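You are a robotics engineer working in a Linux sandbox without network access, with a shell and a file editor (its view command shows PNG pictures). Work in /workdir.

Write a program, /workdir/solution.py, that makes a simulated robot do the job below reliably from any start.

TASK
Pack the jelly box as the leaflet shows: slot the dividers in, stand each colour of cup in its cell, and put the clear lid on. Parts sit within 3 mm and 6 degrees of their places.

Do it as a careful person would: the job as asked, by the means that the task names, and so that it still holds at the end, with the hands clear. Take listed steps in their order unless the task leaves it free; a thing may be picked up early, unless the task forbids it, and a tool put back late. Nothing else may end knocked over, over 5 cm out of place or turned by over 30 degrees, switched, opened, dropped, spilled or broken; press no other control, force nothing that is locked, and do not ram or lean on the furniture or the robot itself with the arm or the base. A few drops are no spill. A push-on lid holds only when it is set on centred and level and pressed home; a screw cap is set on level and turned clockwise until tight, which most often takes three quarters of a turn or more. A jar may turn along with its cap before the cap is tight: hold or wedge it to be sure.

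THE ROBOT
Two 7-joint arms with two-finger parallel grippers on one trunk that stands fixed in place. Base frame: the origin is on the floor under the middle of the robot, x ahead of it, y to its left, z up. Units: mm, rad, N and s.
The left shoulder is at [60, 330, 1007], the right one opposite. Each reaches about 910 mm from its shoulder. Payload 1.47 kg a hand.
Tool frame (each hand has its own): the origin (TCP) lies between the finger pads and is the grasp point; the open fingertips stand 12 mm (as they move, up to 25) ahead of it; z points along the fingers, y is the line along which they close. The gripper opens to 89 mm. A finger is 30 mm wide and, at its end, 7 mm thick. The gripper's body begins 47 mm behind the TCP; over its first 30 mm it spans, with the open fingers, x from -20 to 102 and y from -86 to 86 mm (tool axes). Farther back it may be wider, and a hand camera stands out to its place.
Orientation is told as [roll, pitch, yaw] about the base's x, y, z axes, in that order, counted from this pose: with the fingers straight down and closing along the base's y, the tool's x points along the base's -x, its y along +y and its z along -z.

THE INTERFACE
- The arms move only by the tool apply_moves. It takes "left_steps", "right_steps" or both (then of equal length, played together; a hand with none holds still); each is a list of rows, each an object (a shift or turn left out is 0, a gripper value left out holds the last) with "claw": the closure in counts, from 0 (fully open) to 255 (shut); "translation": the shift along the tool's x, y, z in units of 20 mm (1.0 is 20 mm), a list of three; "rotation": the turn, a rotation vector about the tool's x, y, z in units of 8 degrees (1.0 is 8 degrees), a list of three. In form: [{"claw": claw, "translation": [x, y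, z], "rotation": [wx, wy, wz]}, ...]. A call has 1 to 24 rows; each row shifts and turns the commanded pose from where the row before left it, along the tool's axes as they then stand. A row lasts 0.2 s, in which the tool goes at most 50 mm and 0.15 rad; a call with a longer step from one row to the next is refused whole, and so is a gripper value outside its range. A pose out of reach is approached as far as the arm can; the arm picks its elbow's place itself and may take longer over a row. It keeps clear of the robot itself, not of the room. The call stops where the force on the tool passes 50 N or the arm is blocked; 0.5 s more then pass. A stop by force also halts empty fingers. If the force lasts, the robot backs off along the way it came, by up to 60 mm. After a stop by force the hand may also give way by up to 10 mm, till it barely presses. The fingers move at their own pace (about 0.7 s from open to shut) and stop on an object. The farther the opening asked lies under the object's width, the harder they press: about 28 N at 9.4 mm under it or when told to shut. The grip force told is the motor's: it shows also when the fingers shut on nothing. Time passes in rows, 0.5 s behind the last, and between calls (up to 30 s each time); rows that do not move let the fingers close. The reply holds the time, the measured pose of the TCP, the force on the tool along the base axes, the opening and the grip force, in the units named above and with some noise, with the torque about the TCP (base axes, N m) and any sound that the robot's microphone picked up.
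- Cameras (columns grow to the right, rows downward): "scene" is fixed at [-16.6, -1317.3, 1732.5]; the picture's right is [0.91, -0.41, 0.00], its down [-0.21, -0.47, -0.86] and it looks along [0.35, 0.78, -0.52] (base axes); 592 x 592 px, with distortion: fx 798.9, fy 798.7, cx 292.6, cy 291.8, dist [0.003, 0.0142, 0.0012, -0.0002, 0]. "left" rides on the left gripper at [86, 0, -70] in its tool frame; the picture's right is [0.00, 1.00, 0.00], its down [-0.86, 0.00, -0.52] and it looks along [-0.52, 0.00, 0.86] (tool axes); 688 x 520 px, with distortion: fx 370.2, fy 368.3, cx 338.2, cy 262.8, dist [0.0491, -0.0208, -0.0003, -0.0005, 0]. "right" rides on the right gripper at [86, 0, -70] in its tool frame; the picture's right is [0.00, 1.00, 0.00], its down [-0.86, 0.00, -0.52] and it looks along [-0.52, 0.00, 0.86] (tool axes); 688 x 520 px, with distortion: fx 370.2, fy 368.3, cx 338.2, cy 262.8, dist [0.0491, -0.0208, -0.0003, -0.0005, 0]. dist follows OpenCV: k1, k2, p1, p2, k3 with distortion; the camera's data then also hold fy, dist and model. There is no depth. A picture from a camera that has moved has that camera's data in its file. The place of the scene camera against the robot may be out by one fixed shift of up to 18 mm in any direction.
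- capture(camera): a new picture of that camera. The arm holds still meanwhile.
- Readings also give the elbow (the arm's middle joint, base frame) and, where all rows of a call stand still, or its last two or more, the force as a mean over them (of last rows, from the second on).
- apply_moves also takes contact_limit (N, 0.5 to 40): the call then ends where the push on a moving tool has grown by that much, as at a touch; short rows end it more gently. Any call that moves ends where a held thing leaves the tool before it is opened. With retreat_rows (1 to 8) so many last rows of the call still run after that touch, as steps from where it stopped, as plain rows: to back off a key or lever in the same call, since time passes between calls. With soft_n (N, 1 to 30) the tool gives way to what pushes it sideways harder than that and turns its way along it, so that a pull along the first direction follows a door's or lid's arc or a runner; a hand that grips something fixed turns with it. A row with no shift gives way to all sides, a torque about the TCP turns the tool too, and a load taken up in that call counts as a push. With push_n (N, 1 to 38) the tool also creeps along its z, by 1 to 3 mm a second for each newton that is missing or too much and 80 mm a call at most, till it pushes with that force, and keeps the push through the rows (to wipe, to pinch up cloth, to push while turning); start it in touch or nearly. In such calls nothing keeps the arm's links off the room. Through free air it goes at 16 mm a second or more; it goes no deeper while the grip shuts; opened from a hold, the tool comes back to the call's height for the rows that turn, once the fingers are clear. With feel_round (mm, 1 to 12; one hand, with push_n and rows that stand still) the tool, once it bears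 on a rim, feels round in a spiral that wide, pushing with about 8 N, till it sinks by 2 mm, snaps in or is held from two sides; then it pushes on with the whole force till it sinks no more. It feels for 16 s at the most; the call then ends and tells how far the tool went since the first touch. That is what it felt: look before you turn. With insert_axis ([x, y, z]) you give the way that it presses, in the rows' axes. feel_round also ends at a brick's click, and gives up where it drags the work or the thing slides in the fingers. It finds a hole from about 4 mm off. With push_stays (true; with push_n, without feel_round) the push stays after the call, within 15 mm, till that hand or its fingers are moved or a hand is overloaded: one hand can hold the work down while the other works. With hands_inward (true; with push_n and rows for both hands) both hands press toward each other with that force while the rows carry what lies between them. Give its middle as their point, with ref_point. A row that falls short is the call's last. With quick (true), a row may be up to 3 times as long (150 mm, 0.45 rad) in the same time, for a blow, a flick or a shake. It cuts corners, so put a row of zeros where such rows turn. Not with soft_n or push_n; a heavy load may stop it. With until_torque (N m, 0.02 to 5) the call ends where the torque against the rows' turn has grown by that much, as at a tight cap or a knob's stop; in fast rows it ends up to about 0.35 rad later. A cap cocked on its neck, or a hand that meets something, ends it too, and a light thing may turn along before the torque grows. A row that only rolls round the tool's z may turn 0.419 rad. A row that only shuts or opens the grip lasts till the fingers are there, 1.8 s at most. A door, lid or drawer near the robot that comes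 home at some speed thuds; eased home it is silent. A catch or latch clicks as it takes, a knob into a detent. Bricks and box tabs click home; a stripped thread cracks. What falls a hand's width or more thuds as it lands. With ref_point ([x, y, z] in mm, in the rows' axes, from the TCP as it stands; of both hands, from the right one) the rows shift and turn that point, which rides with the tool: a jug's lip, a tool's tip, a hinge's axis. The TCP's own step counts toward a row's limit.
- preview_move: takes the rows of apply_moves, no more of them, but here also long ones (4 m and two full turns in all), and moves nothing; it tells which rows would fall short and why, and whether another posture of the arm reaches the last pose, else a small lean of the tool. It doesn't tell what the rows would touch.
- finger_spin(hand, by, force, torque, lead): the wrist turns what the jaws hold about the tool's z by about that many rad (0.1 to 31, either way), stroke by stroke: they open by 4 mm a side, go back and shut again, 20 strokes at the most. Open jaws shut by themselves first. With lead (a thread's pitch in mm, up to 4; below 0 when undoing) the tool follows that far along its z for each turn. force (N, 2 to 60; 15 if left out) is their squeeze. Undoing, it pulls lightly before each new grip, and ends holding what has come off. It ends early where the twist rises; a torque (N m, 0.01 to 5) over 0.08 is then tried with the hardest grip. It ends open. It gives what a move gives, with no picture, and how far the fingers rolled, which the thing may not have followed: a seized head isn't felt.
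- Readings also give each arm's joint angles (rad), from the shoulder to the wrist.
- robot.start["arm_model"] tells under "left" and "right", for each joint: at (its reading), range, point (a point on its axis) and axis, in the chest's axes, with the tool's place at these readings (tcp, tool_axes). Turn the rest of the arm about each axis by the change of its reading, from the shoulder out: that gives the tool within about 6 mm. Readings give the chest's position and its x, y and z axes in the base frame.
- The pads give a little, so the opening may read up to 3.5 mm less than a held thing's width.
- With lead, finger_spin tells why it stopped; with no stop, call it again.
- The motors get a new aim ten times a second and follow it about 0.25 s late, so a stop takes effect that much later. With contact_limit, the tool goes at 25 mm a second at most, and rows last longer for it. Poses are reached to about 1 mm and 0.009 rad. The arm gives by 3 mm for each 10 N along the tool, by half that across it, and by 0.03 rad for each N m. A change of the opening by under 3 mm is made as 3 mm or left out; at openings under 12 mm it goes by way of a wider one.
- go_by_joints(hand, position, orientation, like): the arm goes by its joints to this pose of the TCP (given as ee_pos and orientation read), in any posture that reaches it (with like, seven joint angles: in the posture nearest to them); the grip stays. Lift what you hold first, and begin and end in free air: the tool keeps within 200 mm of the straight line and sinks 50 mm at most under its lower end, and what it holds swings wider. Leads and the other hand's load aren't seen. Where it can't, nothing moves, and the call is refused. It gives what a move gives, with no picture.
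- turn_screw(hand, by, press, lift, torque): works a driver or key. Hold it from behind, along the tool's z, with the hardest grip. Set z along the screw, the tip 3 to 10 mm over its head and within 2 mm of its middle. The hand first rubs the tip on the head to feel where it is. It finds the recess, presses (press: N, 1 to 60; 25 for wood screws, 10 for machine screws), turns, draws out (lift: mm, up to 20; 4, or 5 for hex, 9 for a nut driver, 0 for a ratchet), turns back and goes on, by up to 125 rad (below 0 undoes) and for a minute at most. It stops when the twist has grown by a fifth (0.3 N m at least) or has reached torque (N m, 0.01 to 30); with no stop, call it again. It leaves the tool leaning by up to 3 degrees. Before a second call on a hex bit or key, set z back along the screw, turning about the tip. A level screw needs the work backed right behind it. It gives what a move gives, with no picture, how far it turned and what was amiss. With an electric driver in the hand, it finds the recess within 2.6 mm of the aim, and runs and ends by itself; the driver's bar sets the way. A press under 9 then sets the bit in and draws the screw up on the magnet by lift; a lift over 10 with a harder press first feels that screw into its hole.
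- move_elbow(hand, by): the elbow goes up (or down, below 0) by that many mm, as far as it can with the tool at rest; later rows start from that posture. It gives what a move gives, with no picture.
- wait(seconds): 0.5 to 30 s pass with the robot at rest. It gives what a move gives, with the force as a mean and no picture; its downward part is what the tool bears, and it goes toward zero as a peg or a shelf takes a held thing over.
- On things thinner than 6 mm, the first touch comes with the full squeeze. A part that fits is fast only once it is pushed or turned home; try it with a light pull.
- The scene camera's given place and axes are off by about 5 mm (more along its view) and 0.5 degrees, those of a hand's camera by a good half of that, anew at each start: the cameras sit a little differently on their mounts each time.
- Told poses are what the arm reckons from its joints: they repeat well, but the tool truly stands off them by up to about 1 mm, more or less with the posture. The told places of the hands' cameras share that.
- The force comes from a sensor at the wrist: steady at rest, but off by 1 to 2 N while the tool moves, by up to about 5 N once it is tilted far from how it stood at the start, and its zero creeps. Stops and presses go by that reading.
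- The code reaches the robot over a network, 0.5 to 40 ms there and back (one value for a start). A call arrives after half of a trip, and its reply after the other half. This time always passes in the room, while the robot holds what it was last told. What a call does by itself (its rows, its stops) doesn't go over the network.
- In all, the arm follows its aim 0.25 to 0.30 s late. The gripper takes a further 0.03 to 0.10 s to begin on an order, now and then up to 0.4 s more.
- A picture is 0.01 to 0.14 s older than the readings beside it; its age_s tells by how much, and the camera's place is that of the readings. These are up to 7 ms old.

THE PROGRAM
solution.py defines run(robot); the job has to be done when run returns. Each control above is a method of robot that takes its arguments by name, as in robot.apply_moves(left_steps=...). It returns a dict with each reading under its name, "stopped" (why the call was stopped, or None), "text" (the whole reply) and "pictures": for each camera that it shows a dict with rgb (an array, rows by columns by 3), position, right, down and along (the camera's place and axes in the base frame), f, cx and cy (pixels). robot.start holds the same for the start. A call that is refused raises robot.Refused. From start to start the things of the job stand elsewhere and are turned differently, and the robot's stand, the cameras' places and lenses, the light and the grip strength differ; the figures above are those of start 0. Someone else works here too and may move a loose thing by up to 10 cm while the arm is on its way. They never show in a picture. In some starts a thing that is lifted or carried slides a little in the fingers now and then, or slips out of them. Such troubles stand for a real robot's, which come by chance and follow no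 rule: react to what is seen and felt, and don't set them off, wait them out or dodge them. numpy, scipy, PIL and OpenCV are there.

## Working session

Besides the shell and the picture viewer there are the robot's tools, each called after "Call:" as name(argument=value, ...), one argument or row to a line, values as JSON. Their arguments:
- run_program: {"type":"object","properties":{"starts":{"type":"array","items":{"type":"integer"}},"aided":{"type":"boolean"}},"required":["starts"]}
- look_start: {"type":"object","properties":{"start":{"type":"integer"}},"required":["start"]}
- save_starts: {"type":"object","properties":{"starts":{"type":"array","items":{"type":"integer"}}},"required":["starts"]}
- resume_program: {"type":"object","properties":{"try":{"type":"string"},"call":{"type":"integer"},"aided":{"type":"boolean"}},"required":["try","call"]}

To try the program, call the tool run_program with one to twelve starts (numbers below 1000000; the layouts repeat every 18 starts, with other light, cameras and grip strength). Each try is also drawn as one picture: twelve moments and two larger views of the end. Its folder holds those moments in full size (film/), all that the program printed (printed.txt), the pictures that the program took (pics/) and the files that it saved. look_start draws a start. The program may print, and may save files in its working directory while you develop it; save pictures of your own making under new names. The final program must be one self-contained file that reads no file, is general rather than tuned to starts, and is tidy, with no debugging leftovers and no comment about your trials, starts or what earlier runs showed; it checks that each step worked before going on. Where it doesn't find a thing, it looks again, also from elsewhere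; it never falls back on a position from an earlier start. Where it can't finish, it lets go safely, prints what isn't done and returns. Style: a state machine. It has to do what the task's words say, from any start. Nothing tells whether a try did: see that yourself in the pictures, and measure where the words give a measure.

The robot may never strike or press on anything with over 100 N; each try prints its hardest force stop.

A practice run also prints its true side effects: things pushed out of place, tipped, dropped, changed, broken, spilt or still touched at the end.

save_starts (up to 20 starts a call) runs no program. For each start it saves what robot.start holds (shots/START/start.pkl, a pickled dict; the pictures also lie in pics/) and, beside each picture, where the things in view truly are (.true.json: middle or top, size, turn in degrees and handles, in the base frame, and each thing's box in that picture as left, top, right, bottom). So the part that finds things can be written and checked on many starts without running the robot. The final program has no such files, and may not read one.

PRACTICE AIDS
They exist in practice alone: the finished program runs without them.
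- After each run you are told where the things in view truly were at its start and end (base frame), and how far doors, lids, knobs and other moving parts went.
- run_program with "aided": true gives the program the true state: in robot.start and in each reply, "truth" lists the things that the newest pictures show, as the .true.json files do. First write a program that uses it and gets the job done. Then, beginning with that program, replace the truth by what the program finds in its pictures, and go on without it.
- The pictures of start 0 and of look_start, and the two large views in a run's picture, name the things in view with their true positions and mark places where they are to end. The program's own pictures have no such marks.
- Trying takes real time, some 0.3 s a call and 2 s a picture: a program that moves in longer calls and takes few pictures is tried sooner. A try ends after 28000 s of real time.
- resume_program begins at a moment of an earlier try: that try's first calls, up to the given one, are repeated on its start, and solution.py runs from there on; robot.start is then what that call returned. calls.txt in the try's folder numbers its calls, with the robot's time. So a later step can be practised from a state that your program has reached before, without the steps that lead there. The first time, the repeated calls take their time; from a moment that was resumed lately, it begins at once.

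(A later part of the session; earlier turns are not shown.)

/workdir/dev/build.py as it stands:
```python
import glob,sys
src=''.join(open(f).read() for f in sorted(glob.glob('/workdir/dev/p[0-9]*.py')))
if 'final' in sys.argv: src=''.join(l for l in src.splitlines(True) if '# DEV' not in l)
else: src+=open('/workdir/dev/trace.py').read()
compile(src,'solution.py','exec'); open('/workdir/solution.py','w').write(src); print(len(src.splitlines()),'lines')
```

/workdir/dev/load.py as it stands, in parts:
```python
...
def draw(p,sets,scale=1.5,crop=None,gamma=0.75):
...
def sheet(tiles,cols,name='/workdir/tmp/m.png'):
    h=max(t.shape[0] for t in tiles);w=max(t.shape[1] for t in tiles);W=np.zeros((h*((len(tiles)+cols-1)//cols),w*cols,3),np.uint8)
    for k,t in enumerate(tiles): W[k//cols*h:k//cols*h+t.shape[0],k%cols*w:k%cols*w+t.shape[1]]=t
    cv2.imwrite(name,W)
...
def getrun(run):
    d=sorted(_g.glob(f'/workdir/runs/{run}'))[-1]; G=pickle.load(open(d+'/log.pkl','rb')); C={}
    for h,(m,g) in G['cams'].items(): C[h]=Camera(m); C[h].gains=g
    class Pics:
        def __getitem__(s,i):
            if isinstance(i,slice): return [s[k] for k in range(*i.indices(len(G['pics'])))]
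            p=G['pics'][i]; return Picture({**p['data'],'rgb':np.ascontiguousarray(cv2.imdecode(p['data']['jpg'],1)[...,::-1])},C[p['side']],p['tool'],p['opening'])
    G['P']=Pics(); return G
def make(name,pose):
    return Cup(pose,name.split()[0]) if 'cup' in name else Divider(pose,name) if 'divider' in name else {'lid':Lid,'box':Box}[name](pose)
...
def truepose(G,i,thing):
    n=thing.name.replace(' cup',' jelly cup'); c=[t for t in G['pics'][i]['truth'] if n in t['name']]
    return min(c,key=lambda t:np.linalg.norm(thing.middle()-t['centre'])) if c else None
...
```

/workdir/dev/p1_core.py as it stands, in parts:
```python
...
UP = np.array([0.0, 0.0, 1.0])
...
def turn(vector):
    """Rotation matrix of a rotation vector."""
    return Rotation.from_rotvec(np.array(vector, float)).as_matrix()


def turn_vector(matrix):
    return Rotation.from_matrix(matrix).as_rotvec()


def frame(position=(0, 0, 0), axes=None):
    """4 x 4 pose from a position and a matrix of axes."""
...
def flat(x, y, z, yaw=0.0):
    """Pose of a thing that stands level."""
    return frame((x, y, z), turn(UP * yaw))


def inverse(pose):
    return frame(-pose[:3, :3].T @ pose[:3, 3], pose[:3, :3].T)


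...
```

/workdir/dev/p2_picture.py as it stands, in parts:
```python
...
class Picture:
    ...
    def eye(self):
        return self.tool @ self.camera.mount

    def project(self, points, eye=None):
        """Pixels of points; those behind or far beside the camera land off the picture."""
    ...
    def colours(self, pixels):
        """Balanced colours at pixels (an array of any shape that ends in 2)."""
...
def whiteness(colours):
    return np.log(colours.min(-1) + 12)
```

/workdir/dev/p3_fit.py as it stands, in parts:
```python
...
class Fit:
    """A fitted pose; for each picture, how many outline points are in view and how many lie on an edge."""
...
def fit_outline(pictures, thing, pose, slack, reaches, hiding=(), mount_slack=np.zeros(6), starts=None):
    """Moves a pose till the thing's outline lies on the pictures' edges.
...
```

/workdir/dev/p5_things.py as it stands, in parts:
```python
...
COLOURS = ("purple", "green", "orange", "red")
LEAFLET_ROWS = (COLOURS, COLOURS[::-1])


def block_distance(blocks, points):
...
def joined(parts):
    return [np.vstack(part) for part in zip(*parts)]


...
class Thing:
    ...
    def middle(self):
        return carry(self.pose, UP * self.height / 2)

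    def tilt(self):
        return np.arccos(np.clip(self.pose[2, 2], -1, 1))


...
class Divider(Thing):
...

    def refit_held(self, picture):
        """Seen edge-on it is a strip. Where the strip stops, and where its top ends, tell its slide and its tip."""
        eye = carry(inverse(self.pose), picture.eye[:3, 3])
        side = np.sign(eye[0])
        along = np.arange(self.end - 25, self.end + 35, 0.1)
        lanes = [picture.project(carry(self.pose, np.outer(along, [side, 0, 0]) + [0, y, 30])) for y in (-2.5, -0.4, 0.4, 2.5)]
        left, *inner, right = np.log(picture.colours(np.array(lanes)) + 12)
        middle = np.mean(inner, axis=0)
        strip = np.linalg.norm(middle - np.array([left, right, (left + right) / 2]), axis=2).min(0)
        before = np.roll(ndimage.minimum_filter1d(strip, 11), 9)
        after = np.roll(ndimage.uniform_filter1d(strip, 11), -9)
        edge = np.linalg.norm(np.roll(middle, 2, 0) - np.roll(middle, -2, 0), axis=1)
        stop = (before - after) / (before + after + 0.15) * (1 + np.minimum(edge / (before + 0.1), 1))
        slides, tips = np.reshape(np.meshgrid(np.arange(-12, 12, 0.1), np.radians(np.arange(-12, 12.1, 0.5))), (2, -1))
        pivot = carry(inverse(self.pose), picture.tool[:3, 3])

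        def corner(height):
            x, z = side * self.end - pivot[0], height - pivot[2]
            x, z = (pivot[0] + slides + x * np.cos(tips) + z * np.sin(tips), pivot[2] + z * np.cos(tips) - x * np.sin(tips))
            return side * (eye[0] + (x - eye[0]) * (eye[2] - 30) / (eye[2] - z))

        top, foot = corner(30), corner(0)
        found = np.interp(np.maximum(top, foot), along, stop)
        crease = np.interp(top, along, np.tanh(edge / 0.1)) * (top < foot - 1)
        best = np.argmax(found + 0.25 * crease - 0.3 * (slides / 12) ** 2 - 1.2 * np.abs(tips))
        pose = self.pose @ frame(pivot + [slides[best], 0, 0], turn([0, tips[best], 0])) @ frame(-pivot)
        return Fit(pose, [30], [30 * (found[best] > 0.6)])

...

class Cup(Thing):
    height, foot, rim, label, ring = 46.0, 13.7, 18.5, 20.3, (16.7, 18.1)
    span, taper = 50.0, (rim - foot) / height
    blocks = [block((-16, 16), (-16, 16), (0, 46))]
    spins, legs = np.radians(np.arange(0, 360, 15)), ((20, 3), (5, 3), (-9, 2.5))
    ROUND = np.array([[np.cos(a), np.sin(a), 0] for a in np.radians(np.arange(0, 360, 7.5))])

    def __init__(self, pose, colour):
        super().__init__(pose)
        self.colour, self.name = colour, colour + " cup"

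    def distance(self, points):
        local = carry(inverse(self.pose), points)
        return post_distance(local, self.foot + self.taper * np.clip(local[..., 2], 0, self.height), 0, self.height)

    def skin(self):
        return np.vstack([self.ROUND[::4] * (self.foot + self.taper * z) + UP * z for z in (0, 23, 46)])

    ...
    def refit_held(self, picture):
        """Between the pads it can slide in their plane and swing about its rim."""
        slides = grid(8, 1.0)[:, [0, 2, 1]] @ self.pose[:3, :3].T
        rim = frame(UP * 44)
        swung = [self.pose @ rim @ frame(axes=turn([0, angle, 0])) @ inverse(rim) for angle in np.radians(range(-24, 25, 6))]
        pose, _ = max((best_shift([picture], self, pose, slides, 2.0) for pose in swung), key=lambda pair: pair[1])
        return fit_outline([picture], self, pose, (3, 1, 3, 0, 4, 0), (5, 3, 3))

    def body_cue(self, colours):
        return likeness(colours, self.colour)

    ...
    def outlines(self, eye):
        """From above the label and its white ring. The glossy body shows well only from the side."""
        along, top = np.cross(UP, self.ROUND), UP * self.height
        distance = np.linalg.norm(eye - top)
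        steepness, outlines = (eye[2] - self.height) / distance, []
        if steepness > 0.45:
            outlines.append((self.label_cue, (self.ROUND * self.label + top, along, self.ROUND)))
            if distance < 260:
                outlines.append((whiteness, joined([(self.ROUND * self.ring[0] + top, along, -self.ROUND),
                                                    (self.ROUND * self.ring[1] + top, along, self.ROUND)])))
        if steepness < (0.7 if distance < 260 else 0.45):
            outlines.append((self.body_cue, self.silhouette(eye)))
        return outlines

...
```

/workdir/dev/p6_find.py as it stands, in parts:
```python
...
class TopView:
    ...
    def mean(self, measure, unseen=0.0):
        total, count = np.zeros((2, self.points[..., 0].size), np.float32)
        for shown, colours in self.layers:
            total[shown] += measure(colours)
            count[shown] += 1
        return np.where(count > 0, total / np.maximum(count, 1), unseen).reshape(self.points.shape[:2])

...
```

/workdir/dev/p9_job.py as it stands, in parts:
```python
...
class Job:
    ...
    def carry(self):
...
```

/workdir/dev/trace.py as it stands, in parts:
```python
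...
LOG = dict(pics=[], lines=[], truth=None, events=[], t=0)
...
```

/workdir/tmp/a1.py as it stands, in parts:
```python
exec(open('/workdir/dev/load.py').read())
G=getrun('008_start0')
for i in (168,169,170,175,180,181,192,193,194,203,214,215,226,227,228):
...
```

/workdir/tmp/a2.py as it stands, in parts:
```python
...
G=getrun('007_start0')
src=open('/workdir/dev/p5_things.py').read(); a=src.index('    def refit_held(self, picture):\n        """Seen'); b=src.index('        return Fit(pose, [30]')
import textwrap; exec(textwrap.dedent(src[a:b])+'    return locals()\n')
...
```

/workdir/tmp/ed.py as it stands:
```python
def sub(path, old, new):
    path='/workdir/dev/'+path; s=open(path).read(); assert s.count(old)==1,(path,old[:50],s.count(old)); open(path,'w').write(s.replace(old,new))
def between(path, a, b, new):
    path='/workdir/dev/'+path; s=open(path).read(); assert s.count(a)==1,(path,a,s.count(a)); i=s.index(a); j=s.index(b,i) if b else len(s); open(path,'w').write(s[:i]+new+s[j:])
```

```bash
cd /workdir && cat > tmp/h1.py <<'E'
exec(open('/workdir/dev/load.py').read())
tiles=[]
for run in ('008_start0','008_start2'):
    G=getrun(run)
    ev=[e for e in G['events'] if e['kind']=='held' and 'cup' in e['name']]
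    print(run,len(ev))
    for e in ev[:40:7]:
        i=e['n']-1; p=G['P'][i]; c=make(e['name'],e['before'])
        uv=p.project(carry(c.pose,UP*46)[None])[0].astype(int)
        ring=carry(c.pose,Cup.ROUND*17.4+UP*46)
        t=draw(p,[(ring,(0,255,255))],2.0,(uv[0]-110,max(uv[1]-90,0),uv[0]+110,max(uv[1]-90,0)+190))
        cv2.putText(t,f"{run[-1]} p{i} {e['name']}",(4,14),0,0.5,(0,255,255),1); tiles.append(t)
sheet(tiles[:12],4)
E
python3 tmp/h1.py
```

```text
008_start0 92
008_start2 86
```

View /workdir/tmp/m.png

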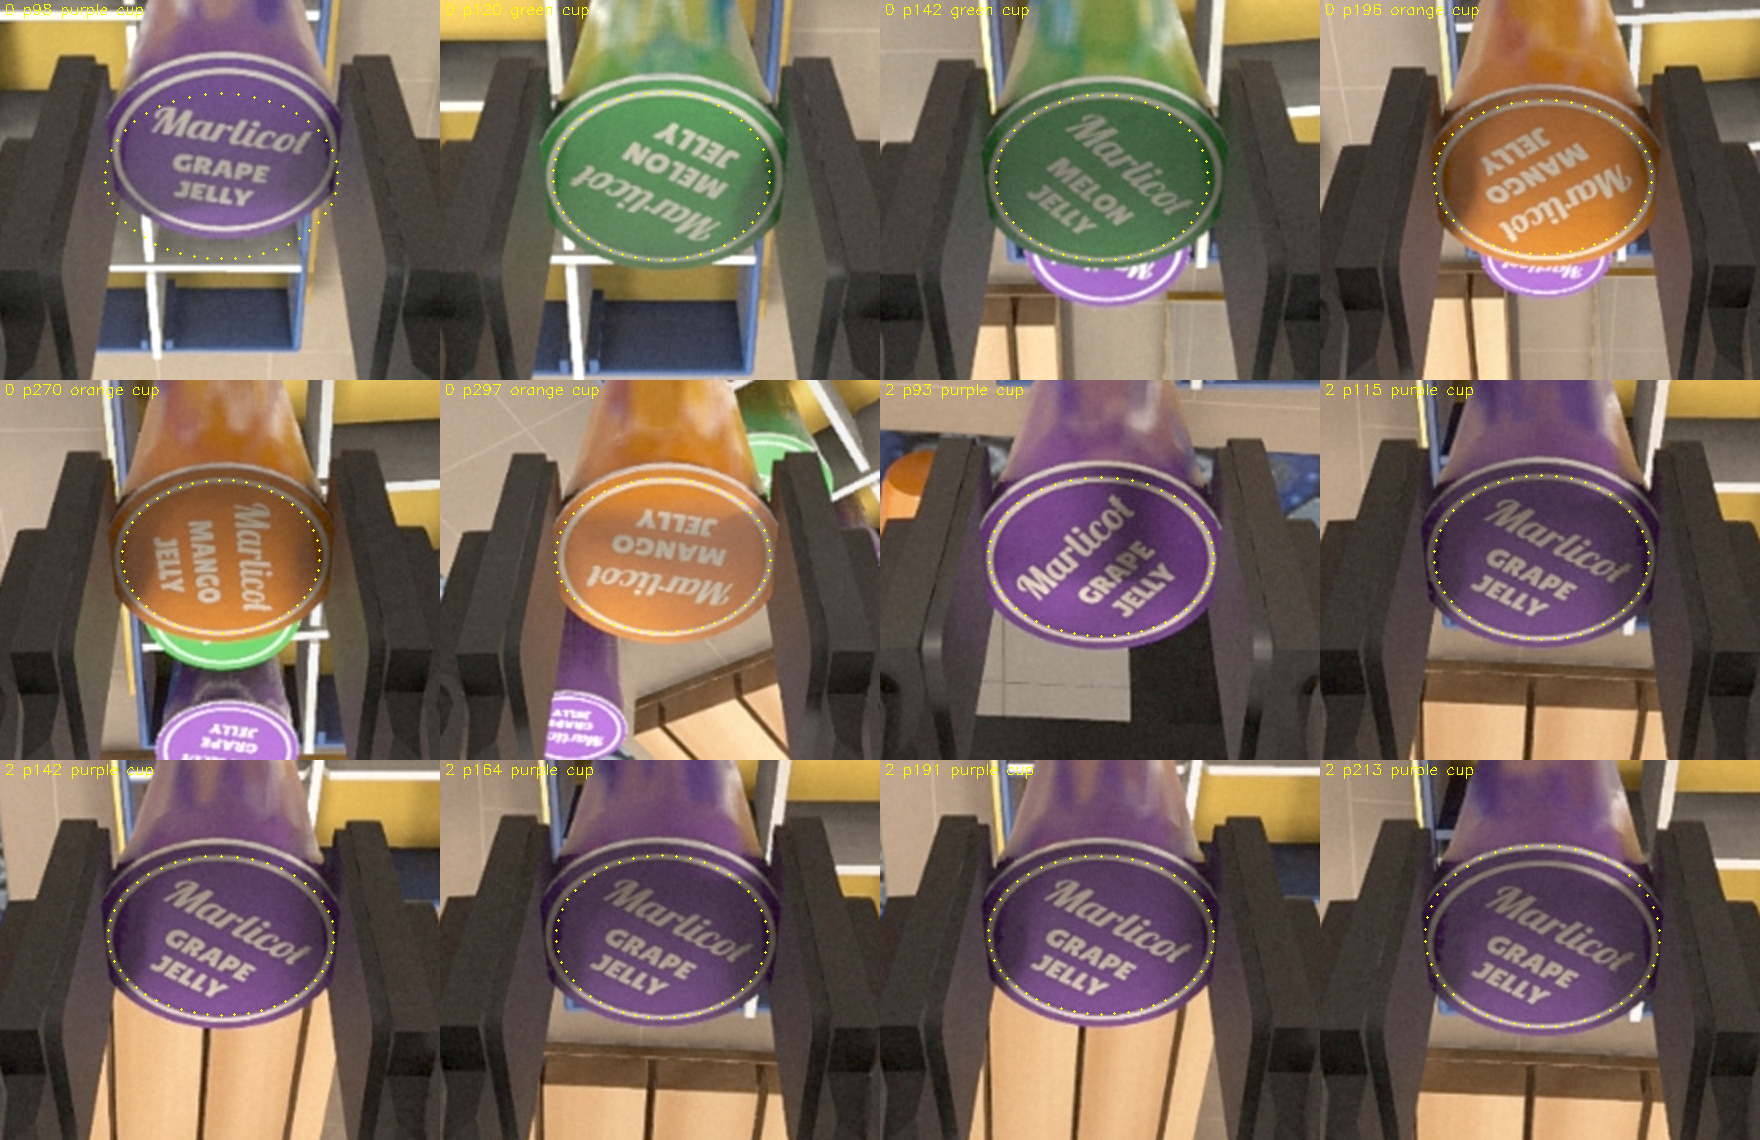

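```bash
cd /workdir && cat > tmp/e1.py <<'E'
exec(open('/workdir/tmp/ed.py').read())
between('dev/p5_things.py','''    def refit_held(self, picture):
        """Between the pads it can slide in their plane and swing about its rim."""''','''    def body_cue(self, colours):''','''    def refit_held(self, picture):
        """Between the pads it can slide in their plane and swing. The label's white ring tells by how much."""
        top = self.pose @ frame(UP * self.height)
        sight = carry(inverse(top), picture.eye[:3, 3]) * [1, 0, 1]
        sight /= np.linalg.norm(sight)
        if sight[2] < 0.3:
            return Fit(self.pose, [0], [0])
        across, along = np.reshape(np.meshgrid(np.arange(-14, 14.1, 0.5), np.arange(-12, 13, 2)), (2, -1, 1))
        slides, found = across * np.cross([0, 1, 0], sight) + along * sight, []
        for swing in np.radians(np.arange(-25, 25.1, 2.5)):
            axes = turn([0, swing, 0])
            inner, ring, outer = [whiteness(picture.colours(picture.project(carry(top, radius * self.ROUND @ axes.T + slides[:, None]))))
                                  for radius in np.mean(self.ring) + np.array([-1.4, 0, 1.4])]
            scores = np.tanh((ring - np.maximum(inner, outer)) / 0.2).mean(1)
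            found.append((scores.max(), top @ frame(slides[scores.argmax()], axes)))
        pose = max(found, key=lambda pair: pair[0])[1]
        fit = fit_outline([picture], Ring(), pose, (2, 1, 2, 0, 3, 0), (2, 2))
        fit.pose = fit.pose @ frame(-UP * self.height)
        return fit

''')
sub('dev/p5_things.py','''class Cup(Thing):
    height, foot, rim, label, ring = 46.0, 13.7, 18.5, 20.3, (16.7, 18.1)
''','''class Ring:
    """The white ring on a cup's label."""

    inner, outer = 16.7, 18.1

    def outlines(self, eye, height=0.0):
        along = np.cross(UP, ROUND)
        return [(whiteness, joined([(ROUND * self.inner + UP * height, along, -ROUND),
                                    (ROUND * self.outer + UP * height, along, ROUND)]))]


class Cup(Thing):
    height, foot, rim, label = 46.0, 13.7, 18.5, 20.3
''')
sub('dev/p5_things.py','''    ROUND = np.array([[np.cos(a), np.sin(a), 0] for a in np.radians(np.arange(0, 360, 7.5))])
''','')
sub('dev/p5_things.py','''LEAFLET_ROWS = (COLOURS, COLOURS[::-1])
''','''LEAFLET_ROWS = (COLOURS, COLOURS[::-1])
ROUND = np.array([[np.cos(a), np.sin(a), 0] for a in np.radians(np.arange(0, 360, 7.5))])
''')
sub('dev/p5_things.py','''                outlines.append((whiteness, joined([(self.ROUND * self.ring[0] + top, along, -self.ROUND),
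                                                    (self.ROUND * self.ring[1] + top, along, self.ROUND)])))
''','''                outlines += Ring().outlines(eye, self.height)
''')
sub('dev/p5_things.py','np.mean(self.ring) + np.array([-1.4, 0, 1.4])','np.array([1.5, 0.5, -0.5]) * (Ring.inner - Ring.outer) + Ring.outer')
for f in ('dev/p5_things.py','dev/p6_find.py'):
    s=open(f).read().replace('self.ROUND','ROUND').replace('Cup.ROUND','ROUND'); open(f,'w').write(s)
E
cat tmp/ed.py; python3 tmp/e1.py
cat > tmp/h2.py <<'E'
exec(open('/workdir/dev/load.py').read())
import time
for run in ('008_start0','008_start2'):
    G=getrun(run); last=None; out=[]
    ev=[e for e in G['events'] if e['kind']=='held' and 'cup' in e['name']]
    for e in ev:
        i=e['n']-1; p=G['P'][i]; st=G['pics'][i]['state']
        if st=='carry': held=inverse(p.tool)@e['before']
        c=make(e['name'],p.tool@held); t0=time.time(); fit=c.refit_held(p); LOG['truth']=G['pics'][i]['truth']
        d=inverse(c.pose)@fit.pose; t=truepose(G,i,c)
        if t is None: continue
        err=(carry(fit.pose,UP*23)-t['centre'])@c.pose[:3,:3]; err0=(c.middle()-t['centre'])@c.pose[:3,:3]
        out.append(np.r_[i,fit.share,err0,err,np.degrees(turn_vector(d[:3,:3]))[1],np.degrees(c.tilt()),np.degrees(make(e['name'],fit.pose).tilt()),t['tilt']])
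    out=np.array(out); print(run,time.time()-t0); print(out[::5]); print('mean',out.mean(0)); print('std',out.std(0)); print('max',abs(out).max(0), out[:,1].min())
E
python3 tmp/h2.py
```

```text
def sub(path, old, new):
    path='/workdir/dev/'+path; s=open(path).read(); assert s.count(old)==1,(path,old[:50],s.count(old)); open(path,'w').write(s.replace(old,new))
def between(path, a, b, new):
    path='/workdir/dev/'+path; s=open(path).read(); assert s.count(a)==1,(path,a,s.count(a)); i=s.index(a); j=s.index(b,i) if b else len(s); open(path,'w').write(s[:i]+new+s[j:])
008_start0 0.09848141670227051
[[ 98.    0.6   0.2  -1.    5.9   3.6  -0.6   6.4 -12.6   0.1  12.5   2. ]
 [113.    0.6  -0.3  -0.9  -0.5   8.2  -1.   -6.1  -5.3   5.2   0.3   5. ]
 [133.    0.6   0.    0.8  -0.1   0.4   1.3   0.2  -5.9   0.2   5.8   0. ]
 [148.    0.5   0.6  -0.5   0.3   2.3  -0.   -1.2  -0.7   0.1   0.8   0. ]
 [163.    0.6  -0.7   1.5   0.3   7.6   1.3  -5.3  -5.    4.9   0.1   4. ]
 [237.    0.9   0.5   0.9   5.2   1.7   1.3  -1.6  -0.5   0.    0.5   0. ]
 [277.    0.7  -0.3  -0.1   1.    9.4  -0.   -6.8  -4.9   5.4   0.4   6. ]
 [297.    0.7  -0.1   0.7  -0.1   9.6   0.6  -7.3  -4.9   0.1   4.9   0. ]
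 [312.    0.7   0.   -0.1   0.1   9.8  -0.1  -7.6  -4.8   5.1   0.3   5. ]
 [332.    0.7  -0.6   0.2  -0.6   9.2   0.1  -7.4  -4.9   0.2   5.    0. ]
 [347.    0.7  -1.8  -0.6   1.1   0.2  -0.2  -0.4  -5.4   5.5   0.1   5. ]
 [367.    0.6  -1.1   0.2   1.1   0.1   0.5   0.3  -4.9   0.3   4.6   1. ]
 [382.    0.5  -0.7  -0.4   0.4   1.7   0.    2.6  -5.6   3.9   1.7   5. ]
 [397.    0.7   0.5   0.1   0.   10.3   0.2  -6.7  -5.3   5.1   0.4   5. ]
 [417.    0.7   0.2  -0.1   0.1  10.   -0.2  -6.8  -5.    0.1   5.    0. ]
 [432.    0.7  -0.1  -0.1  -0.5   9.8  -0.1  -7.4  -5.4   4.8   0.6   4. ]
 [447.    0.5  -0.4  -0.1   0.3   9.6  -0.3  -6.5  -4.9   4.9   0.    5. ]
 [457.    0.7  -0.1   0.5  -0.2   8.9   0.4  -6.8  -5.1   5.4   0.3   5. ]
 [477.    0.7  -0.1   0.1   0.    9.7  -0.   -7.4  -4.8   0.4   4.4   0. ]]
mean [310.5   0.7  -0.2   0.    0.4   6.5   0.1  -3.9  -5.4   2.7   3.3   2.7]
std [117.6   0.1   0.6   0.6   1.5   3.8   0.7   4.1   2.7   2.6   3.2   2.5]
max [478.    0.9   1.9   1.7   8.3  10.8   2.3  11.   24.5  12.7  19.   13. ] 0.4485981308411215
008_start2 0.08960127830505371
[[ 93.    0.7  -0.2   0.6  -0.9   7.5   0.7  -5.8  -5.    0.    5.    0. ]
 [108.    0.6  -0.1   0.   -0.4   8.6   0.1  -6.   -5.    4.5   0.6   5. ]
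 [128.    0.7  -0.   -0.1   0.2   7.6  -0.2  -5.1  -5.2   0.2   5.1   0. ]
 [143.    0.7   0.2  -0.1   4.   -0.5  -0.1   0.8  -5.6   4.2   1.4   4. ]
 [163.    0.6   0.9   0.1  -1.    9.5   0.1  -6.6  -5.3   0.    5.3   1. ]
 [178.    0.7  -0.6   0.1  -1.    7.    0.2  -5.   -4.5   4.4   0.3   5. ]
 [198.    0.6   0.1  -0.2  -0.    8.9  -0.2  -5.6  -5.1   0.3   5.3   0. ]
 [213.    0.6   0.6   0.4  -0.9  -5.4   0.3   7.3  -5.3   5.1   0.2   5. ]
 [233.    0.6   0.7  -0.2  -0.2  -0.2  -0.3   1.1  -5.4   0.    5.4   0. ]
 [248.    0.6   1.   -0.   -0.9   0.7  -0.1   0.1  -5.7   5.2   0.6   5. ]
 [268.    0.6   0.7   0.5  -1.4   8.2   0.6  -5.7  -5.4   0.2   5.5   1. ]
 [283.    0.7   0.3  -0.   -0.9   6.8  -0.1  -4.9  -4.3   4.9   0.7   5. ]
 [303.    0.6   0.6   0.4  -0.5   0.6   0.3   0.2  -5.9   0.1   5.9   0. ]
 [318.    0.7   0.3   0.5  -0.6   7.8   0.4  -4.9  -5.1   4.7   0.5   5. ]
 [365.    0.7  -0.1   0.6  -0.7   7.7   0.6  -5.5  -4.8   0.1   4.7   0. ]
 [380.    0.6  -0.2   0.8  -0.4  -0.    0.7   1.   -5.6   5.2   0.5   5. ]
 [400.    0.6  -0.3   0.1  -0.9  -0.9   0.    0.9  -5.3   0.3   5.5   1. ]
 [415.    0.6   0.3   0.5  -1.    9.    0.4  -6.2  -5.3   4.7   0.6   5. ]]
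mean [245.5   0.6   0.2   0.3  -0.6   5.3   0.3  -3.3  -5.1   2.6   2.8   2.7]
std [94.3  0.   0.6  0.4  0.8  4.   0.4  3.2  0.4  2.4  2.4  2.4]
max [415.    0.8   1.9   1.2   4.    9.5   1.1   7.5   5.9   5.8   5.9   6. ] 0.5242718446601942Traceback (most recent call last):
  File "/workdir/tmp/e1.py", line 2, in <module>
    between('dev/p5_things.py','''    def refit_held(self, picture):
    ~~~~~~~^^^^^^^^^^^^^^^^^^^^^^^^^^^^^^^^^^^^^^^^^^^^^^^^^^^^^^^^^
            """Between the pads it can slide in their plane and swing about its rim."""''','''    def body_cue(self, colours):''','''    def refit_held(self, picture):
            ^^^^^^^^^^^^^^^^^^^^^^^^^^^^^^^^^^^^^^^^^^^^^^^^^^^^^^^^^^^^^^^^^^^^^^^^^^^^^^^^^^^^^^^^^^^^^^^^^^^^^^^^^^^^^^^^^^^^^^^^^^^^^^^^^^^^^^^^^^^^^^^^^^^^^^^^^^^
    ...<18 lines>...
    
    
    ''')
    ^^^^
  File "<string>", line 4, in between
FileNotFoundError: [Errno 2] No such file or directory: '/workdir/dev/dev/p5_things.py'
```

```bash
cd /workdir && sed -i "s#between('dev/#between('#; s#sub('dev/#sub('#" tmp/e1.py && python3 tmp/e1.py && sed -i 's/out\[::5\]/out[::9]/' tmp/h2.py && python3 tmp/h2.py
```

```text
008_start0 0.2627449035644531
[[ 98.    1.    0.2  -1.    5.9   1.6  -0.6  -1.4   0.4   0.1   0.6   2. ]
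 [127.    1.   -0.2  -0.5   0.8   1.3  -0.2  -1.2  -1.    5.    4.    5. ]
 [156.    1.    0.1   1.1   0.3   3.3   1.5  -1.4  -1.7   4.6   2.9   4. ]
 [269.    1.    0.4   0.1   0.    4.8   0.5  -3.7  -2.    0.1   2.    1. ]
 [298.    1.   -0.6   0.   -0.    2.6   0.4  -2.4  -1.3   4.9   3.6   5. ]
 [332.    1.   -0.6   0.2  -0.6   2.8   0.7  -2.6  -1.6   0.2   1.7   0. ]
 [361.    1.   -0.1   0.7   0.3   2.9   1.1  -1.9  -1.5   4.8   3.3   5. ]
 [390.    1.   -0.6   0.2   0.5   2.6   0.6  -2.1  -0.8   4.3   3.5   5. ]
 [424.    1.   -1.5   0.   -0.3   2.3   0.4  -2.1  -1.4   0.2   1.5   0. ]
 [448.    1.    0.1  -0.8   0.2   4.5  -0.4  -2.6  -1.7   4.2   2.5   4. ]
 [477.    1.   -0.1   0.1   0.    3.    0.4  -2.3  -1.3   0.4   0.9   0. ]]
mean [310.5   1.   -0.2   0.    0.4   2.8   0.4  -2.   -1.4   2.7   2.6   2.7]
std [117.6   0.    0.6   0.6   1.5   0.7   0.6   0.5   0.5   2.6   1.5   2.5]
max [478.    1.    1.9   1.7   8.3   4.9   2.1   3.9   3.9  12.7  11.6  13. ] 0.9382716049382716
008_start2 0.29340386390686035
[[ 93.    1.   -0.2   0.6  -0.9   2.8   0.6  -2.4  -2.    0.    2.    0. ]
 [122.    1.   -0.2   0.6  -1.1   2.3   0.5  -1.7  -1.8   5.6   3.8   6. ]
 [156.    1.   -0.3   0.5  -0.3   2.9   0.4  -2.1  -2.4   0.1   2.3   0. ]
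 [185.    1.    0.3   0.4  -0.2   3.6   0.3  -1.8  -2.1   4.8   2.7   5. ]
 [219.    1.    0.8   0.   -1.1   2.7  -0.1  -2.1  -1.5   0.2   1.7   0. ]
 [248.    1.    1.   -0.   -0.9   3.1  -0.1  -2.   -1.9   5.2   3.3   5. ]
 [282.    1.    0.6   0.9  -0.6   3.6   0.8  -2.1  -2.    0.3   2.3   1. ]
 [311.    1.    0.3   0.6  -0.7   3.6   0.5  -2.4  -2.5   5.5   3.    5. ]
 [372.    1.   -0.1   0.7  -1.4   3.3   0.7  -2.5  -2.5   0.1   2.5   0. ]
 [401.    1.   -0.1   0.4  -0.9   2.2   0.4  -1.4  -1.9   5.3   3.4   5. ]]
mean [245.5   1.    0.2   0.3  -0.6   3.    0.3  -1.9  -2.    2.6   2.5   2.7]
std [94.3  0.   0.6  0.4  0.8  0.5  0.4  0.4  0.3  2.4  0.6  2.4]
max [415.    1.    1.9   1.2   4.    4.1   1.1   2.9   3.1   5.8   3.9   6. ] 1.0
```

```bash
cd /workdir && cat > tmp/h3.py <<'E'
exec(open('/workdir/dev/load.py').read())
from scipy.optimize import least_squares
def ell(p,top):
    # ridge radius for each direction on the label plane
    rs=np.arange(14.5,20,0.05); pts=ROUND[:,None]*rs[None,:,None]
    w=whiteness(p.colours(p.project(carry(top,pts))))
    w=w-ndimage.uniform_filter1d(w,70,axis=1); r=rs[ndimage.gaussian_filter1d(w,6,axis=1).argmax(1)]
    P=ROUND[:,:2]*r[:,None]
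    f=lambda v: (np.hypot((P[:,0]-v[0])/v[2],(P[:,1]-v[1])/v[3])-1)*17
    s=least_squares(f,[0,0,17.4,17.4],loss='cauchy',f_scale=0.1); return np.r_[s.x,np.median(abs(s.fun))]
np.set_printoptions(precision=2)
for run in ('008_start0','008_start2'):
    G=getrun(run); A=[];B=[]
    for k,e in enumerate(G['events']):
        if 'cup' not in e.get('name',''): continue
        i=e['n']-1; st=G['pics'][i]['state']
        if e['kind']=='held' and st=='carry':
            p=G['P'][i]; A.append(np.r_[ell(p,e['before']@frame(UP*46)),p.opening])
        if e['kind']=='fit' and st=='grasp':
            p=G['P'][i]; yaw=np.arctan2(-p.tool[0,1],p.tool[1,1]); B.append(ell(p,flat(*carry(e['after'],UP*46),yaw)))
    print(run); print(np.array(A)[:12]); print(np.median(A,0)); print(np.median(B,0))
E
python3 tmp/h3.py
```

```text
008_start0
[[-2.21  0.6  22.41 15.97  0.84 35.7 ]
 [ 1.02  0.35 17.8  17.28  0.02 36.5 ]
 [ 0.56  0.41 17.66 17.11  0.05 36.5 ]
 [ 0.18  0.44 17.64 17.2   0.04 36.  ]
 [-0.89  0.38 17.36 16.89  0.06 36.5 ]
 [ 0.19  0.46 17.55 16.96  0.03 35.7 ]
 [ 0.62  0.5  17.35 17.02  0.1  36.5 ]
 [ 0.01  0.51 17.46 16.98  0.05 35.7 ]
 [ 0.81  0.41 17.49 17.04  0.05 36.5 ]
 [ 0.5   0.4  17.56 16.97  0.02 36.5 ]
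 [ 0.63  0.41 17.63 17.1   0.04 36.  ]
 [ 0.37  0.36 17.44 17.    0.06 36.  ]]
[ 0.19  0.46 17.39 16.97  0.04 36.5 ]
[ 0.16  0.04 17.33 17.33  0.02]
008_start2
[[ 0.67 -0.05 17.72 17.2   0.03 35.9 ]
 [-0.84 -0.07 17.41 16.81  0.02 35.9 ]
 [ 0.76 -0.08 17.7  17.1   0.03 35.5 ]
 [ 0.66 -0.06 17.91 17.13  0.07 35.5 ]
 [ 1.19 -0.1  17.8  17.22  0.04 35.5 ]
 [-0.12 -0.12 17.62 16.94  0.05 35.5 ]
 [ 0.28 -0.09 17.71 17.1   0.03 35.5 ]
 [ 0.64 -0.13 17.84 17.1   0.08 35.5 ]
 [ 1.22 -0.09 17.84 17.19  0.05 35.5 ]
 [ 0.33 -0.07 17.76 17.05  0.03 35.5 ]
 [ 0.38 -0.09 17.62 17.15  0.03 35.5 ]
 [ 0.93 -0.09 17.73 17.14  0.03 35.5 ]]
[ 0.66 -0.09 17.76 17.14  0.03 35.5 ]
[ 0.31 -0.07 17.53 17.48  0.02]
```

```bash
cd /workdir && cat > tmp/e2.py <<'E'
exec(open('/workdir/tmp/ed.py').read())
between('p5_things.py','class Ring:','class Cup(Thing):','''class Ring:
    """The white ring on a cup's label, at this height. A grip squeezes it a little out of round."""

    inner, outer = 16.7, 18.1

    def __init__(self, height, squeezed):
        self.middle, self.round = UP * height, ROUND * ([1.01, 0.98, 1] if squeezed else 1)

    def at(self, share):
        """Points round it, from its inner edge (0) to its outer one (1)."""
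        return self.middle + self.round * (self.inner + share * (self.outer - self.inner))

    def outlines(self, eye):
        along = np.cross(UP, ROUND)
        return [(whiteness, joined([(self.at(0), along, -ROUND), (self.at(1), along, ROUND)]))]


''')
sub('p5_things.py','Ring().outlines(eye, self.height)','Ring(self.height, False).outlines(eye)')
between('p5_things.py','''        slides, found = across * np.cross''','''    def body_cue(self''','''        slides, ring, found = across * np.cross([0, 1, 0], sight) + along * sight, Ring(0, True), []
        for swing in np.radians(np.arange(-25, 25.1, 2.5)):
            axes = turn([0, swing, 0])
            inside, on, outside = [whiteness(picture.colours(picture.project(carry(top, ring.at(share) @ axes.T + slides[:, None]))))
                                   for share in (-0.5, 0.5, 1.5)]
            scores = np.tanh((on - np.maximum(inside, outside)) / 0.2).mean(1)
            found.append((scores.max(), top @ frame(slides[scores.argmax()], axes)))
        fit = fit_outline([picture], ring, max(found, key=lambda pair: pair[0])[1], (2, 1, 2, 0, 3, 0), (2, 2))
        fit.pose = fit.pose @ frame(-UP * self.height)
        return fit

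''')
E
python3 tmp/e2.py && python3 tmp/h2.py
```

```text
008_start0 0.2595341205596924
[[ 98.    1.    0.2  -1.    5.9  -0.6  -0.6   0.3   2.1   0.1   2.2   2. ]
 [127.    1.   -0.2  -0.5   0.8  -0.8  -0.2   0.3   0.4   5.    5.4   5. ]
 [156.    1.    0.1   1.1   0.3   1.1   1.5   0.2  -0.1   4.6   4.5   4. ]
 [269.    1.    0.4   0.1   0.    1.1   0.5  -1.    0.4   0.1   0.4   1. ]
 [298.    1.   -0.6   0.   -0.    0.2   0.5  -0.7   0.3   4.9   5.3   5. ]
 [332.    1.   -0.6   0.2  -0.6  -0.3   0.7  -0.4   0.4   0.2   0.4   0. ]
 [361.    1.   -0.1   0.7   0.3   0.6   1.1  -0.2   0.1   4.8   4.9   5. ]
 [390.    1.   -0.6   0.2   0.5   0.2   0.6  -0.4   0.8   4.3   5.1   5. ]
 [424.    1.   -1.5   0.   -0.3  -0.1   0.5  -0.5   0.2   0.2   0.2   0. ]
 [448.    1.    0.1  -0.8   0.2   0.9  -0.3  -0.1   0.6   4.2   4.8   4. ]
 [477.    1.   -0.1   0.1   0.    0.6   0.5  -0.7   0.4   0.4   0.8   0. ]]
mean [310.5   1.   -0.2   0.    0.4   0.2   0.5  -0.2   0.4   2.7   3.    2.7]
std [117.6   0.    0.6   0.6   1.5   0.5   0.6   0.4   0.4   2.6   2.6   2.5]
max [478.    1.    1.9   1.7   8.3   1.8   2.1   1.2   2.1  12.7  13.1  13. ] 0.9772727272727273
008_start2 0.3412742614746094
[[ 93.    1.   -0.2   0.6  -0.9  -0.6   0.6   0.    0.2   0.    0.2   0. ]
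 [122.    1.   -0.2   0.6  -1.1  -0.2   0.5   0.   -0.    5.6   5.6   6. ]
 [156.    1.   -0.3   0.5  -0.3   1.1   0.4  -0.8  -1.2   0.1   1.1   0. ]
 [185.    1.    0.3   0.4  -0.2   0.2   0.3   0.5   0.2   4.8   5.    5. ]
 [219.    1.    0.8   0.   -1.1   0.2  -0.   -0.4   0.2   0.2   0.1   0. ]
 [248.    1.    1.   -0.   -0.9   0.5  -0.1  -0.2  -0.1   5.2   5.2   5. ]
 [282.    1.    0.6   0.9  -0.6   0.3   0.8   0.2   0.2   0.3   0.2   1. ]
 [311.    1.    0.3   0.6  -0.7   0.2   0.6  -0.   -0.2   5.5   5.3   5. ]
 [372.    1.   -0.1   0.7  -1.4   0.2   0.7  -0.3  -0.4   0.1   0.4   0. ]
 [401.    1.   -0.1   0.4  -0.9  -0.2   0.4   0.3  -0.3   5.3   5.1   5. ]]
mean [245.5   1.    0.2   0.3  -0.6   0.2   0.3   0.1  -0.1   2.6   2.6   2.7]
std [94.3  0.   0.6  0.4  0.8  0.6  0.4  0.4  0.4  2.4  2.3  2.4]
max [415.    1.    1.9   1.2   4.    2.7   1.1   1.8   1.7   5.8   5.8   6. ] 0.9753086419753086
```

```bash
cd /workdir && ls runs/008_start0 && grep -n "^10[0-3][0-9] " runs/008_start0/log.txt | cut -c1-200 | head -30; grep -n " 102[0-9]\.[0-9]" runs/008_start0/calls.txt | head -20; head -3 runs/008_start0/calls.txt; grep -h " grip " runs/008_start*/log.txt | awk '{print $3,$4,$(NF-1),$NF}' | sort | uniq -c | sort -rn | head -50
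```

```text
calls.txt
film
film.png
log.pkl
log.txt
pics
printed.txt
solution.py
344:1000 == verify p164 cpu92
345:1006 fit box p165 [106] [122] moved [ 0.3 -0.  -0. ] [0. 0. 0.] err[1.3 0.4 0.4] tilt 0/0 yaw-0.0
346:1006 fit box p165 [138] [171] moved [ 0.2  0.7 -0. ] [0. 0. 0.] err[0.7 0.6 0.4] tilt 0/0 yaw0.0
347:1006 fit orange cup p165 [134 139] [144 144] moved [-8.4 -0.8 -0.9] [0. 0. 0.] err[ 0.6  0.  -0.5] tilt 0/0
348:1006 seat orange cup [ 7.2 -4.2 -0.9] [0. 0.]
349:1006 == choose p166 cpu93
350:1006 == inspect p166 cpu93
351:1013 fit orange cup p167 [135 137] [144 144] moved [ 0.1  0.2 -0.2] [0. 0. 0.] err[ 0.7 -0.2 -0.7] tilt 0/0
352:1013 == grasp p168 cpu94
353:1016 fit orange cup p168 [134 133 104] [144 144 144] moved [0.  0.1 0.2] [0. 0. 0.] err[ 0.8 -0.3 -0.5] tilt 0/0
354:1022 grip orange cup right cost 0 14 [-0.1  0.6 -0. ] 36.50 8.80 
355:1023 == recover p169 cpu94
356:1024 == survey p169 cpu94
865:865 1020.5 s apply_moves
866:866 1021.6 s apply_moves
867:867 1023.4 s apply_moves
868:868 1024.3 s apply_moves
869:869 1025.2 s apply_moves
870:870 1027.3 s go_by_joints
871:871 1029.4 s go_by_joints
1 1.7 s go_by_joints
2 3.2 s go_by_joints
3 4.5 s apply_moves
      5 purple cup 35.50 9.20
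      4 purple cup 35.50 9.70
      4 purple cup 35.50 9.50
      4 orange cup 36.50 9.40
      3 purple cup 35.50 9.90
      3 purple cup 35.50 9.40
      2 purple cup 35.50 9.60
      2 purple cup 35.50 9.30
      2 purple cup 35.50 10.10
      2 orange cup tool got
      2 orange cup 36.50 9.20
      2 orange cup 36.50 9.10
      2 orange cup 36.00 8.80
      2 orange cup 36.00 8.30
      2 green cup 35.90 9.30
      1 short divider 2.30 24.70
      1 short divider 2.30 24.60
      1 short divider 2.30 24.50
      1 short divider 2.30 23.20
      1 short divider 2.30 22.90
      1 short divider 2.30 22.70
      1 red cup 36.50 9.50
      1 red cup 36.50 9.40
      1 red cup 36.50 10.20
      1 red cup 36.00 8.00
      1 red cup 36.00 10.00
      1 purple cup 36.00 9.30
      1 purple cup 35.90 9.90
      1 purple cup 35.90 9.10
      1 purple cup 35.50 9.80
      1 purple cup 35.50 9.10
      1 purple cup 35.50 8.90
      1 purple cup 35.50 8.80
      1 purple cup 35.50 8.30
      1 purple cup 35.50 7.80
      1 purple cup 35.50 10.00
      1 orange cup 36.50 9.80
      1 orange cup 36.50 9.50
      1 orange cup 36.50 8.80
      1 orange cup 36.50 8.70
      1 orange cup 36.50 8.50
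      1 orange cup 36.50 8.40
      1 orange cup 36.50 11.00
      1 orange cup 36.50 10.60
      1 orange cup 36.50 10.40
      1 orange cup 36.50 10.30
      1 orange cup 36.00 9.70
      1 orange cup 36.00 9.30
      1 orange cup 36.00 8.70
      1 orange cup 36.00 8.50
```

```bash
cd /workdir && cat > solution.py <<'E'
def run(robot):
    def show(r): print({k:v for k,v in r.items() if k.startswith('right_') and 'joint' not in k and 'elbow' not in k or k in ('t','stopped')})
    show(robot.start); print(robot.start.get('text','')[:600])
    for k in range(3): show(robot.apply_moves(right_steps=[{}]))
E
sed -n 858,868p runs/008_start0/calls.txt
```

```text
858 1012.9 s apply_moves
859 1012.9 s capture
860 1015.1 s go_by_joints
861 1015.8 s apply_moves
862 1015.8 s capture
863 1017.0 s apply_moves
864 1018.6 s apply_moves
865 1020.5 s apply_moves
866 1021.6 s apply_moves
867 1023.4 s apply_moves
868 1024.3 s apply_moves
```

Call:
resume_program(
  try="008_start0",
  call=867,
  aided=true,
)

```text
start 0: the program ran to its end; ended at 1026 s after 3 calls; force stops 0; side effects: jelly cup1 is still touched; picture: runs/009_start0/film.png
truly, at the start (base frame, mm): blue gift box base middle [628.0, 16.0, 784.0], turned -90.0 degrees; long divider middle [501.0, -238.0, 789.0], turned -90.0 degrees; short divider middle [537.0, -178.0, 789.0], turned -90.0 degrees; short divider middle [536.0, -298.0, 789.0], turned -90.0 degrees; short divider middle [573.0, -238.0, 789.0], turned -90.0 degrees; red jelly cup middle [507.0, 169.0, 792.0], turned 91.0 degrees; orange jelly cup middle [533.0, 72.0, 792.0], turned -79.0 degrees; green jelly cup middle [689.0, 328.0, 792.0], turned -157.0 degrees; purple jelly cup middle [475.0, 99.0, 792.0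], turned 167.0 degrees; red jelly cup middle [480.0, 286.0, 792.0], turned 165.0 degrees; orange jelly cup middle [689.0, 257.0, 792.0], turned -146.0 degrees; green jelly cup middle [505.0, 11.0, 792.0], turned 88.0 degrees; purple jelly cup middle [495.0, -72.0, 792.0], turned 140.0 degrees; clear lid middle [680.0, -239.0, 808.0], turned -90.0 degrees; divider holder middle [537.0, -238.0, 777.0], turned -90.0 degrees; brown work board middle [608.0, 17.0, 764.0], turned -90.0 degrees
truly, at the end (base frame, mm): blue gift box base middle [628.0, 18.0, 784.0], turned -90.0 degrees; long divider middle [628.0, 19.0, 788.0], turned 90.0 degrees; short divider middle [628.0, 18.0, 788.0], turned 3.0 degrees; short divider middle [628.0, -32.0, 788.0], turned -175.0 degrees; short divider middle [628.0, 69.0, 788.0], turned -2.0 degrees; red jelly cup middle [507.0, 169.0, 792.0], turned 91.0 degrees; orange jelly cup middle [607.0, 51.0, 815.0], turned -137.0 degrees; green jelly cup middle [689.0, 328.0, 792.0], turned -157.0 degrees; purple jelly cup middle [603.0, -59.0, 796.0], turned 169.0 degrees; red jelly cup middle [480.0, 286.0, 792.0], turned 165.0 degrees; orange jelly cup middle [689.0, 257.0, 792.0], turned -146.0 degrees; green jelly cup middle [602.0, -6.0, 796.0], turned -49.0 degrees; purple jelly cup middle [495.0, -72.0, 792.0], turned 140.0 degrees; clear lid middle [680.0, -239.0, 808.0], turned -90.0 degrees; brown work board middle [608.0, 17.0, 764.0], turned -90.0 degrees; leaflet middle [867.0, -48.0, 893.0], turned -90.0 degrees
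{'stopped': None, 't': 1023.4, 'right_ee_pos': [608.2, 51.4, 850.7], 'right_orientation': [0.0, 0.0, -2.362], 'right_ft_force': [0.3, 0.1, -1.2], 'right_wrist_torque': [0.01, 0.04, 0.01], 'right_opening': 36.8, 'right_finger_force': 0.7}
t: 1023.4
left_ee_pos: [300.1, 519.8, 1080.1]
left_orientation: [0.002, -0.004, 1.308]
left_ft_force: [-0.1, 0.0, 0.3]
left_wrist_torque: [0.01, -0.02, 0.0]
left_opening: 0.0
left_finger_force: 19.1
left_joint angles: [-0.604, -0.586, -0.045, 2.246, -0.028, 1.48, -2.473]
left_elbow: [-39.2, 264.9, 1280.2]
right_ee_pos: [608.2, 51.4, 850.7]
right_orientation: [0.0, 0.0, -2.362]
right_ft_force: [0.3, 0.1, -1.2]
right_wrist_torque: [0.01, 0.04, 0.01]
right_opening: 36.8
right_finger_force: 0.7
right_joint angles: [0.593, 0.81, 0.023, 1.196, -0.017, 1.136, -0.164]
right_elbow: [265.0, -189.9, 1171
{'stopped': None, 't': 1024.1, 'right_ee_pos': [608.2, 51.4, 850.6], 'right_orientation': [0.0, 0.0, -2.362], 'right_ft_force': [0.3, 0.4, -1.1], 'right_mean force': [0.3, 0.2, -1.16], 'right_wrist_torque': [-0.04, 0.05, 0.0], 'right_opening': 36.5, 'right_finger_force': 9.0}
{'stopped': None, 't': 1024.8, 'right_ee_pos': [608.2, 51.4, 850.6], 'right_orientation': [0.0, 0.0, -2.362], 'right_ft_force': [0.4, 0.1, -1.3], 'right_mean force': [0.29, 0.16, -1.16], 'right_wrist_torque': [0.01, 0.05, 0.0], 'right_opening': 36.5, 'right_finger_force': 9.2}
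{'stopped': None, 't': 1025.6, 'right_ee_pos': [608.2, 51.4, 850.6], 'right_orientation': [0.0, 0.0, -2.362], 'right_ft_force': [0.4, 0.1, -1.1], 'right_mean force': [0.27, 0.18, -1.19], 'right_wrist_torque': [0.0, 0.06, 0.0], 'right_opening': 36.5, 'right_finger_force': 8.3}
```

```bash
cd /workdir && python3 dev/build.py && grep -B3 "grip .*tool got" runs/008_start0/log.txt | cut -c1-260; sed -n 1,14p runs/008_start0/log.txt | cut -c1-200; cat runs/008_start2/printed.txt | cut -c1-200; grep -n -B8 -A3 "== recover" runs/008_start2/log.txt | cut -c1-220 | head -40
```

```text
1795 lines
1192 fit orange cup p201 [126 134] [144 144] moved [ 0.  -0.1 -0.2] [0. 0. 0.] err[ 0.6  0.3 -0.1] tilt 0/0
1192 == grasp p202 cpu121
1194 fit orange cup p202 [111 131 134] [144 144 144] moved [ 0.  -0.2  0.1] [0. 0. 0.] err[ 0.4  0.2 -0. ] tilt 0/0
1199 grip orange cup left cost 0 12 [-0.2 -0.   3.1] 47.30 0.10 stopped in row 7 (left hand): the force on the tool changed by as much as was asked; the commanded pose now lies on the row's line, as far along as the tool got
--
1414 fit orange cup p242 [136 140] [144 144] moved [ 0.1 -0.4 -0.4] [0. 0. 0.] err[ 0.3 -0.2 -0.7] tilt 0/0
1414 == grasp p243 cpu157
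1416 fit orange cup p243 [135 140 128] [144 144 144] moved [0.1 0.1 0.2] [0. 0. 0.] err[ 0.4 -0.3 -0.5] tilt 0/0
1421 grip orange cup right cost 0 13 [0.1 0.7 3.1] 47.30 0.10 stopped in row 7 (right hand): the force on the tool changed by as much as was asked; the commanded pose now lies on the row's line, as far along as the tool got
0 == survey p0 cpu0
75 == find_table p24 cpu2
75 table 767.50 [623.1  17.5 767.5] 0.46
75 == calibrate_cameras p24 cpu13
112 cal [627.9  16.8 769.3] [1.  1.  1.  1.  1.  0.9 0.8] [ 0.3 -2.2 -4.7]
112 == recover p31 cpu16
112 == survey p31 cpu16
192 == find_table p53 cpu18
192 table 767.50 [623.6  16.  767.5] 0.51
192 == calibrate_cameras p53 cpu28
227 cal [627.8  16.6 769.4] [1.  1.  1.  1.  0.9 0.8 0.8] [ 0.9 -0.3 -0.3]
240 touch True 773.39 [-0.2 -0.2  0.7]
242 cal [627.8  16.6 769.4] [1.  1.  1.  1.  0.9 0.8 0.8] [ 0. -0.  0.]
275 cal [628.7  16.8 769.4] [0.9 1.  1.  1.  0.9 1.  0.9] [0.3 0.4 4.9]
setback: no way to get hold of: short divider
setback: the fingers missed the green cup
Not done: green cup, orange cup, red cup, red cup, orange cup, green cup, purple cup, lid
89-349 fit box p58 [124] [163] moved [ 0.5 -1.5 -0. ] [0.  0.  0.3] err[ 0.9 -0.5  0.9] tilt 0/0 yaw-0.4
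90-349 fit box p58 [263] [296] moved [-0.2 -0.  -0. ] [ 0.  0. -0.] err[ 0.7 -0.6  0.9] tilt 0/0 yaw-0.4
91-349 fit short divider p58 [51 54] [60 54] moved [-2.7 -0.6 -1.8] [-0.   0.   0.1] err[ 0.7 -1.5 -0.9] tilt 0/0 yaw0.4
92-349 seat short divider [-0.9 -0.3 -1.8] [0.2 0. ]
93-349 == choose p59 cpu62
94-349 == inspect p59 cpu63
95-356 fit short divider p60 [54 54] [60 54] moved [ 0.3 -0.8 -1.4] [ 0.  -0.1  0.2] err[ 0.6 -0.1 -0.1] tilt 0/0 yaw0.2
96-356 == choose p61 cpu63
97:356 == recover p61 cpu64
98-356 == survey p61 cpu64
99-430 == recognise p83 cpu65
100-430 sho [0.77, 0.35]
--
898-1986 fit green cup p334 [140 141] [144 144] moved [-5.2 -0.3 -2.3] [0. 0. 0.] err[ 0.6 -0.1 -1.4] tilt 0/0
899-1986 seat green cup [ 4.3  1.6 -2.3] [0. 0.]
900-1986 == choose p335 cpu172
901-1986 == inspect p335 cpu173
902-1992 fit green cup p336 [134 138] [144 144] moved [-0.  -0.1  0.7] [0. 0. 0.] err[ 0.6  0.1 -0.7] tilt 0/0
903-1992 == grasp p337 cpu173
904-1994 fit green cup p337 [137 140 135] [144 144 144] moved [ 0.  -0.   0.1] [0. 0. 0.] err[ 0.6  0.1 -0.6] tilt 0/0
905-1999 grip green cup left cost 0 13 [ 0.4 -0.8  3.8] 47.20 0.10 stopped in row 7 (left hand): the force on the tool changed by as much as was asked; the commanded pose now lies on the row's line, as far along as the t
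906:2001 == recover p338 cpu174
907-2001 == survey p338 cpu174
908-2096 == recognise p362 cpu175
909-2096 [('gre', 0, 1.0), ('gre', 0, 0.92), ('ora', 0, 0.83), ('pur', 0, 0.8)]
```

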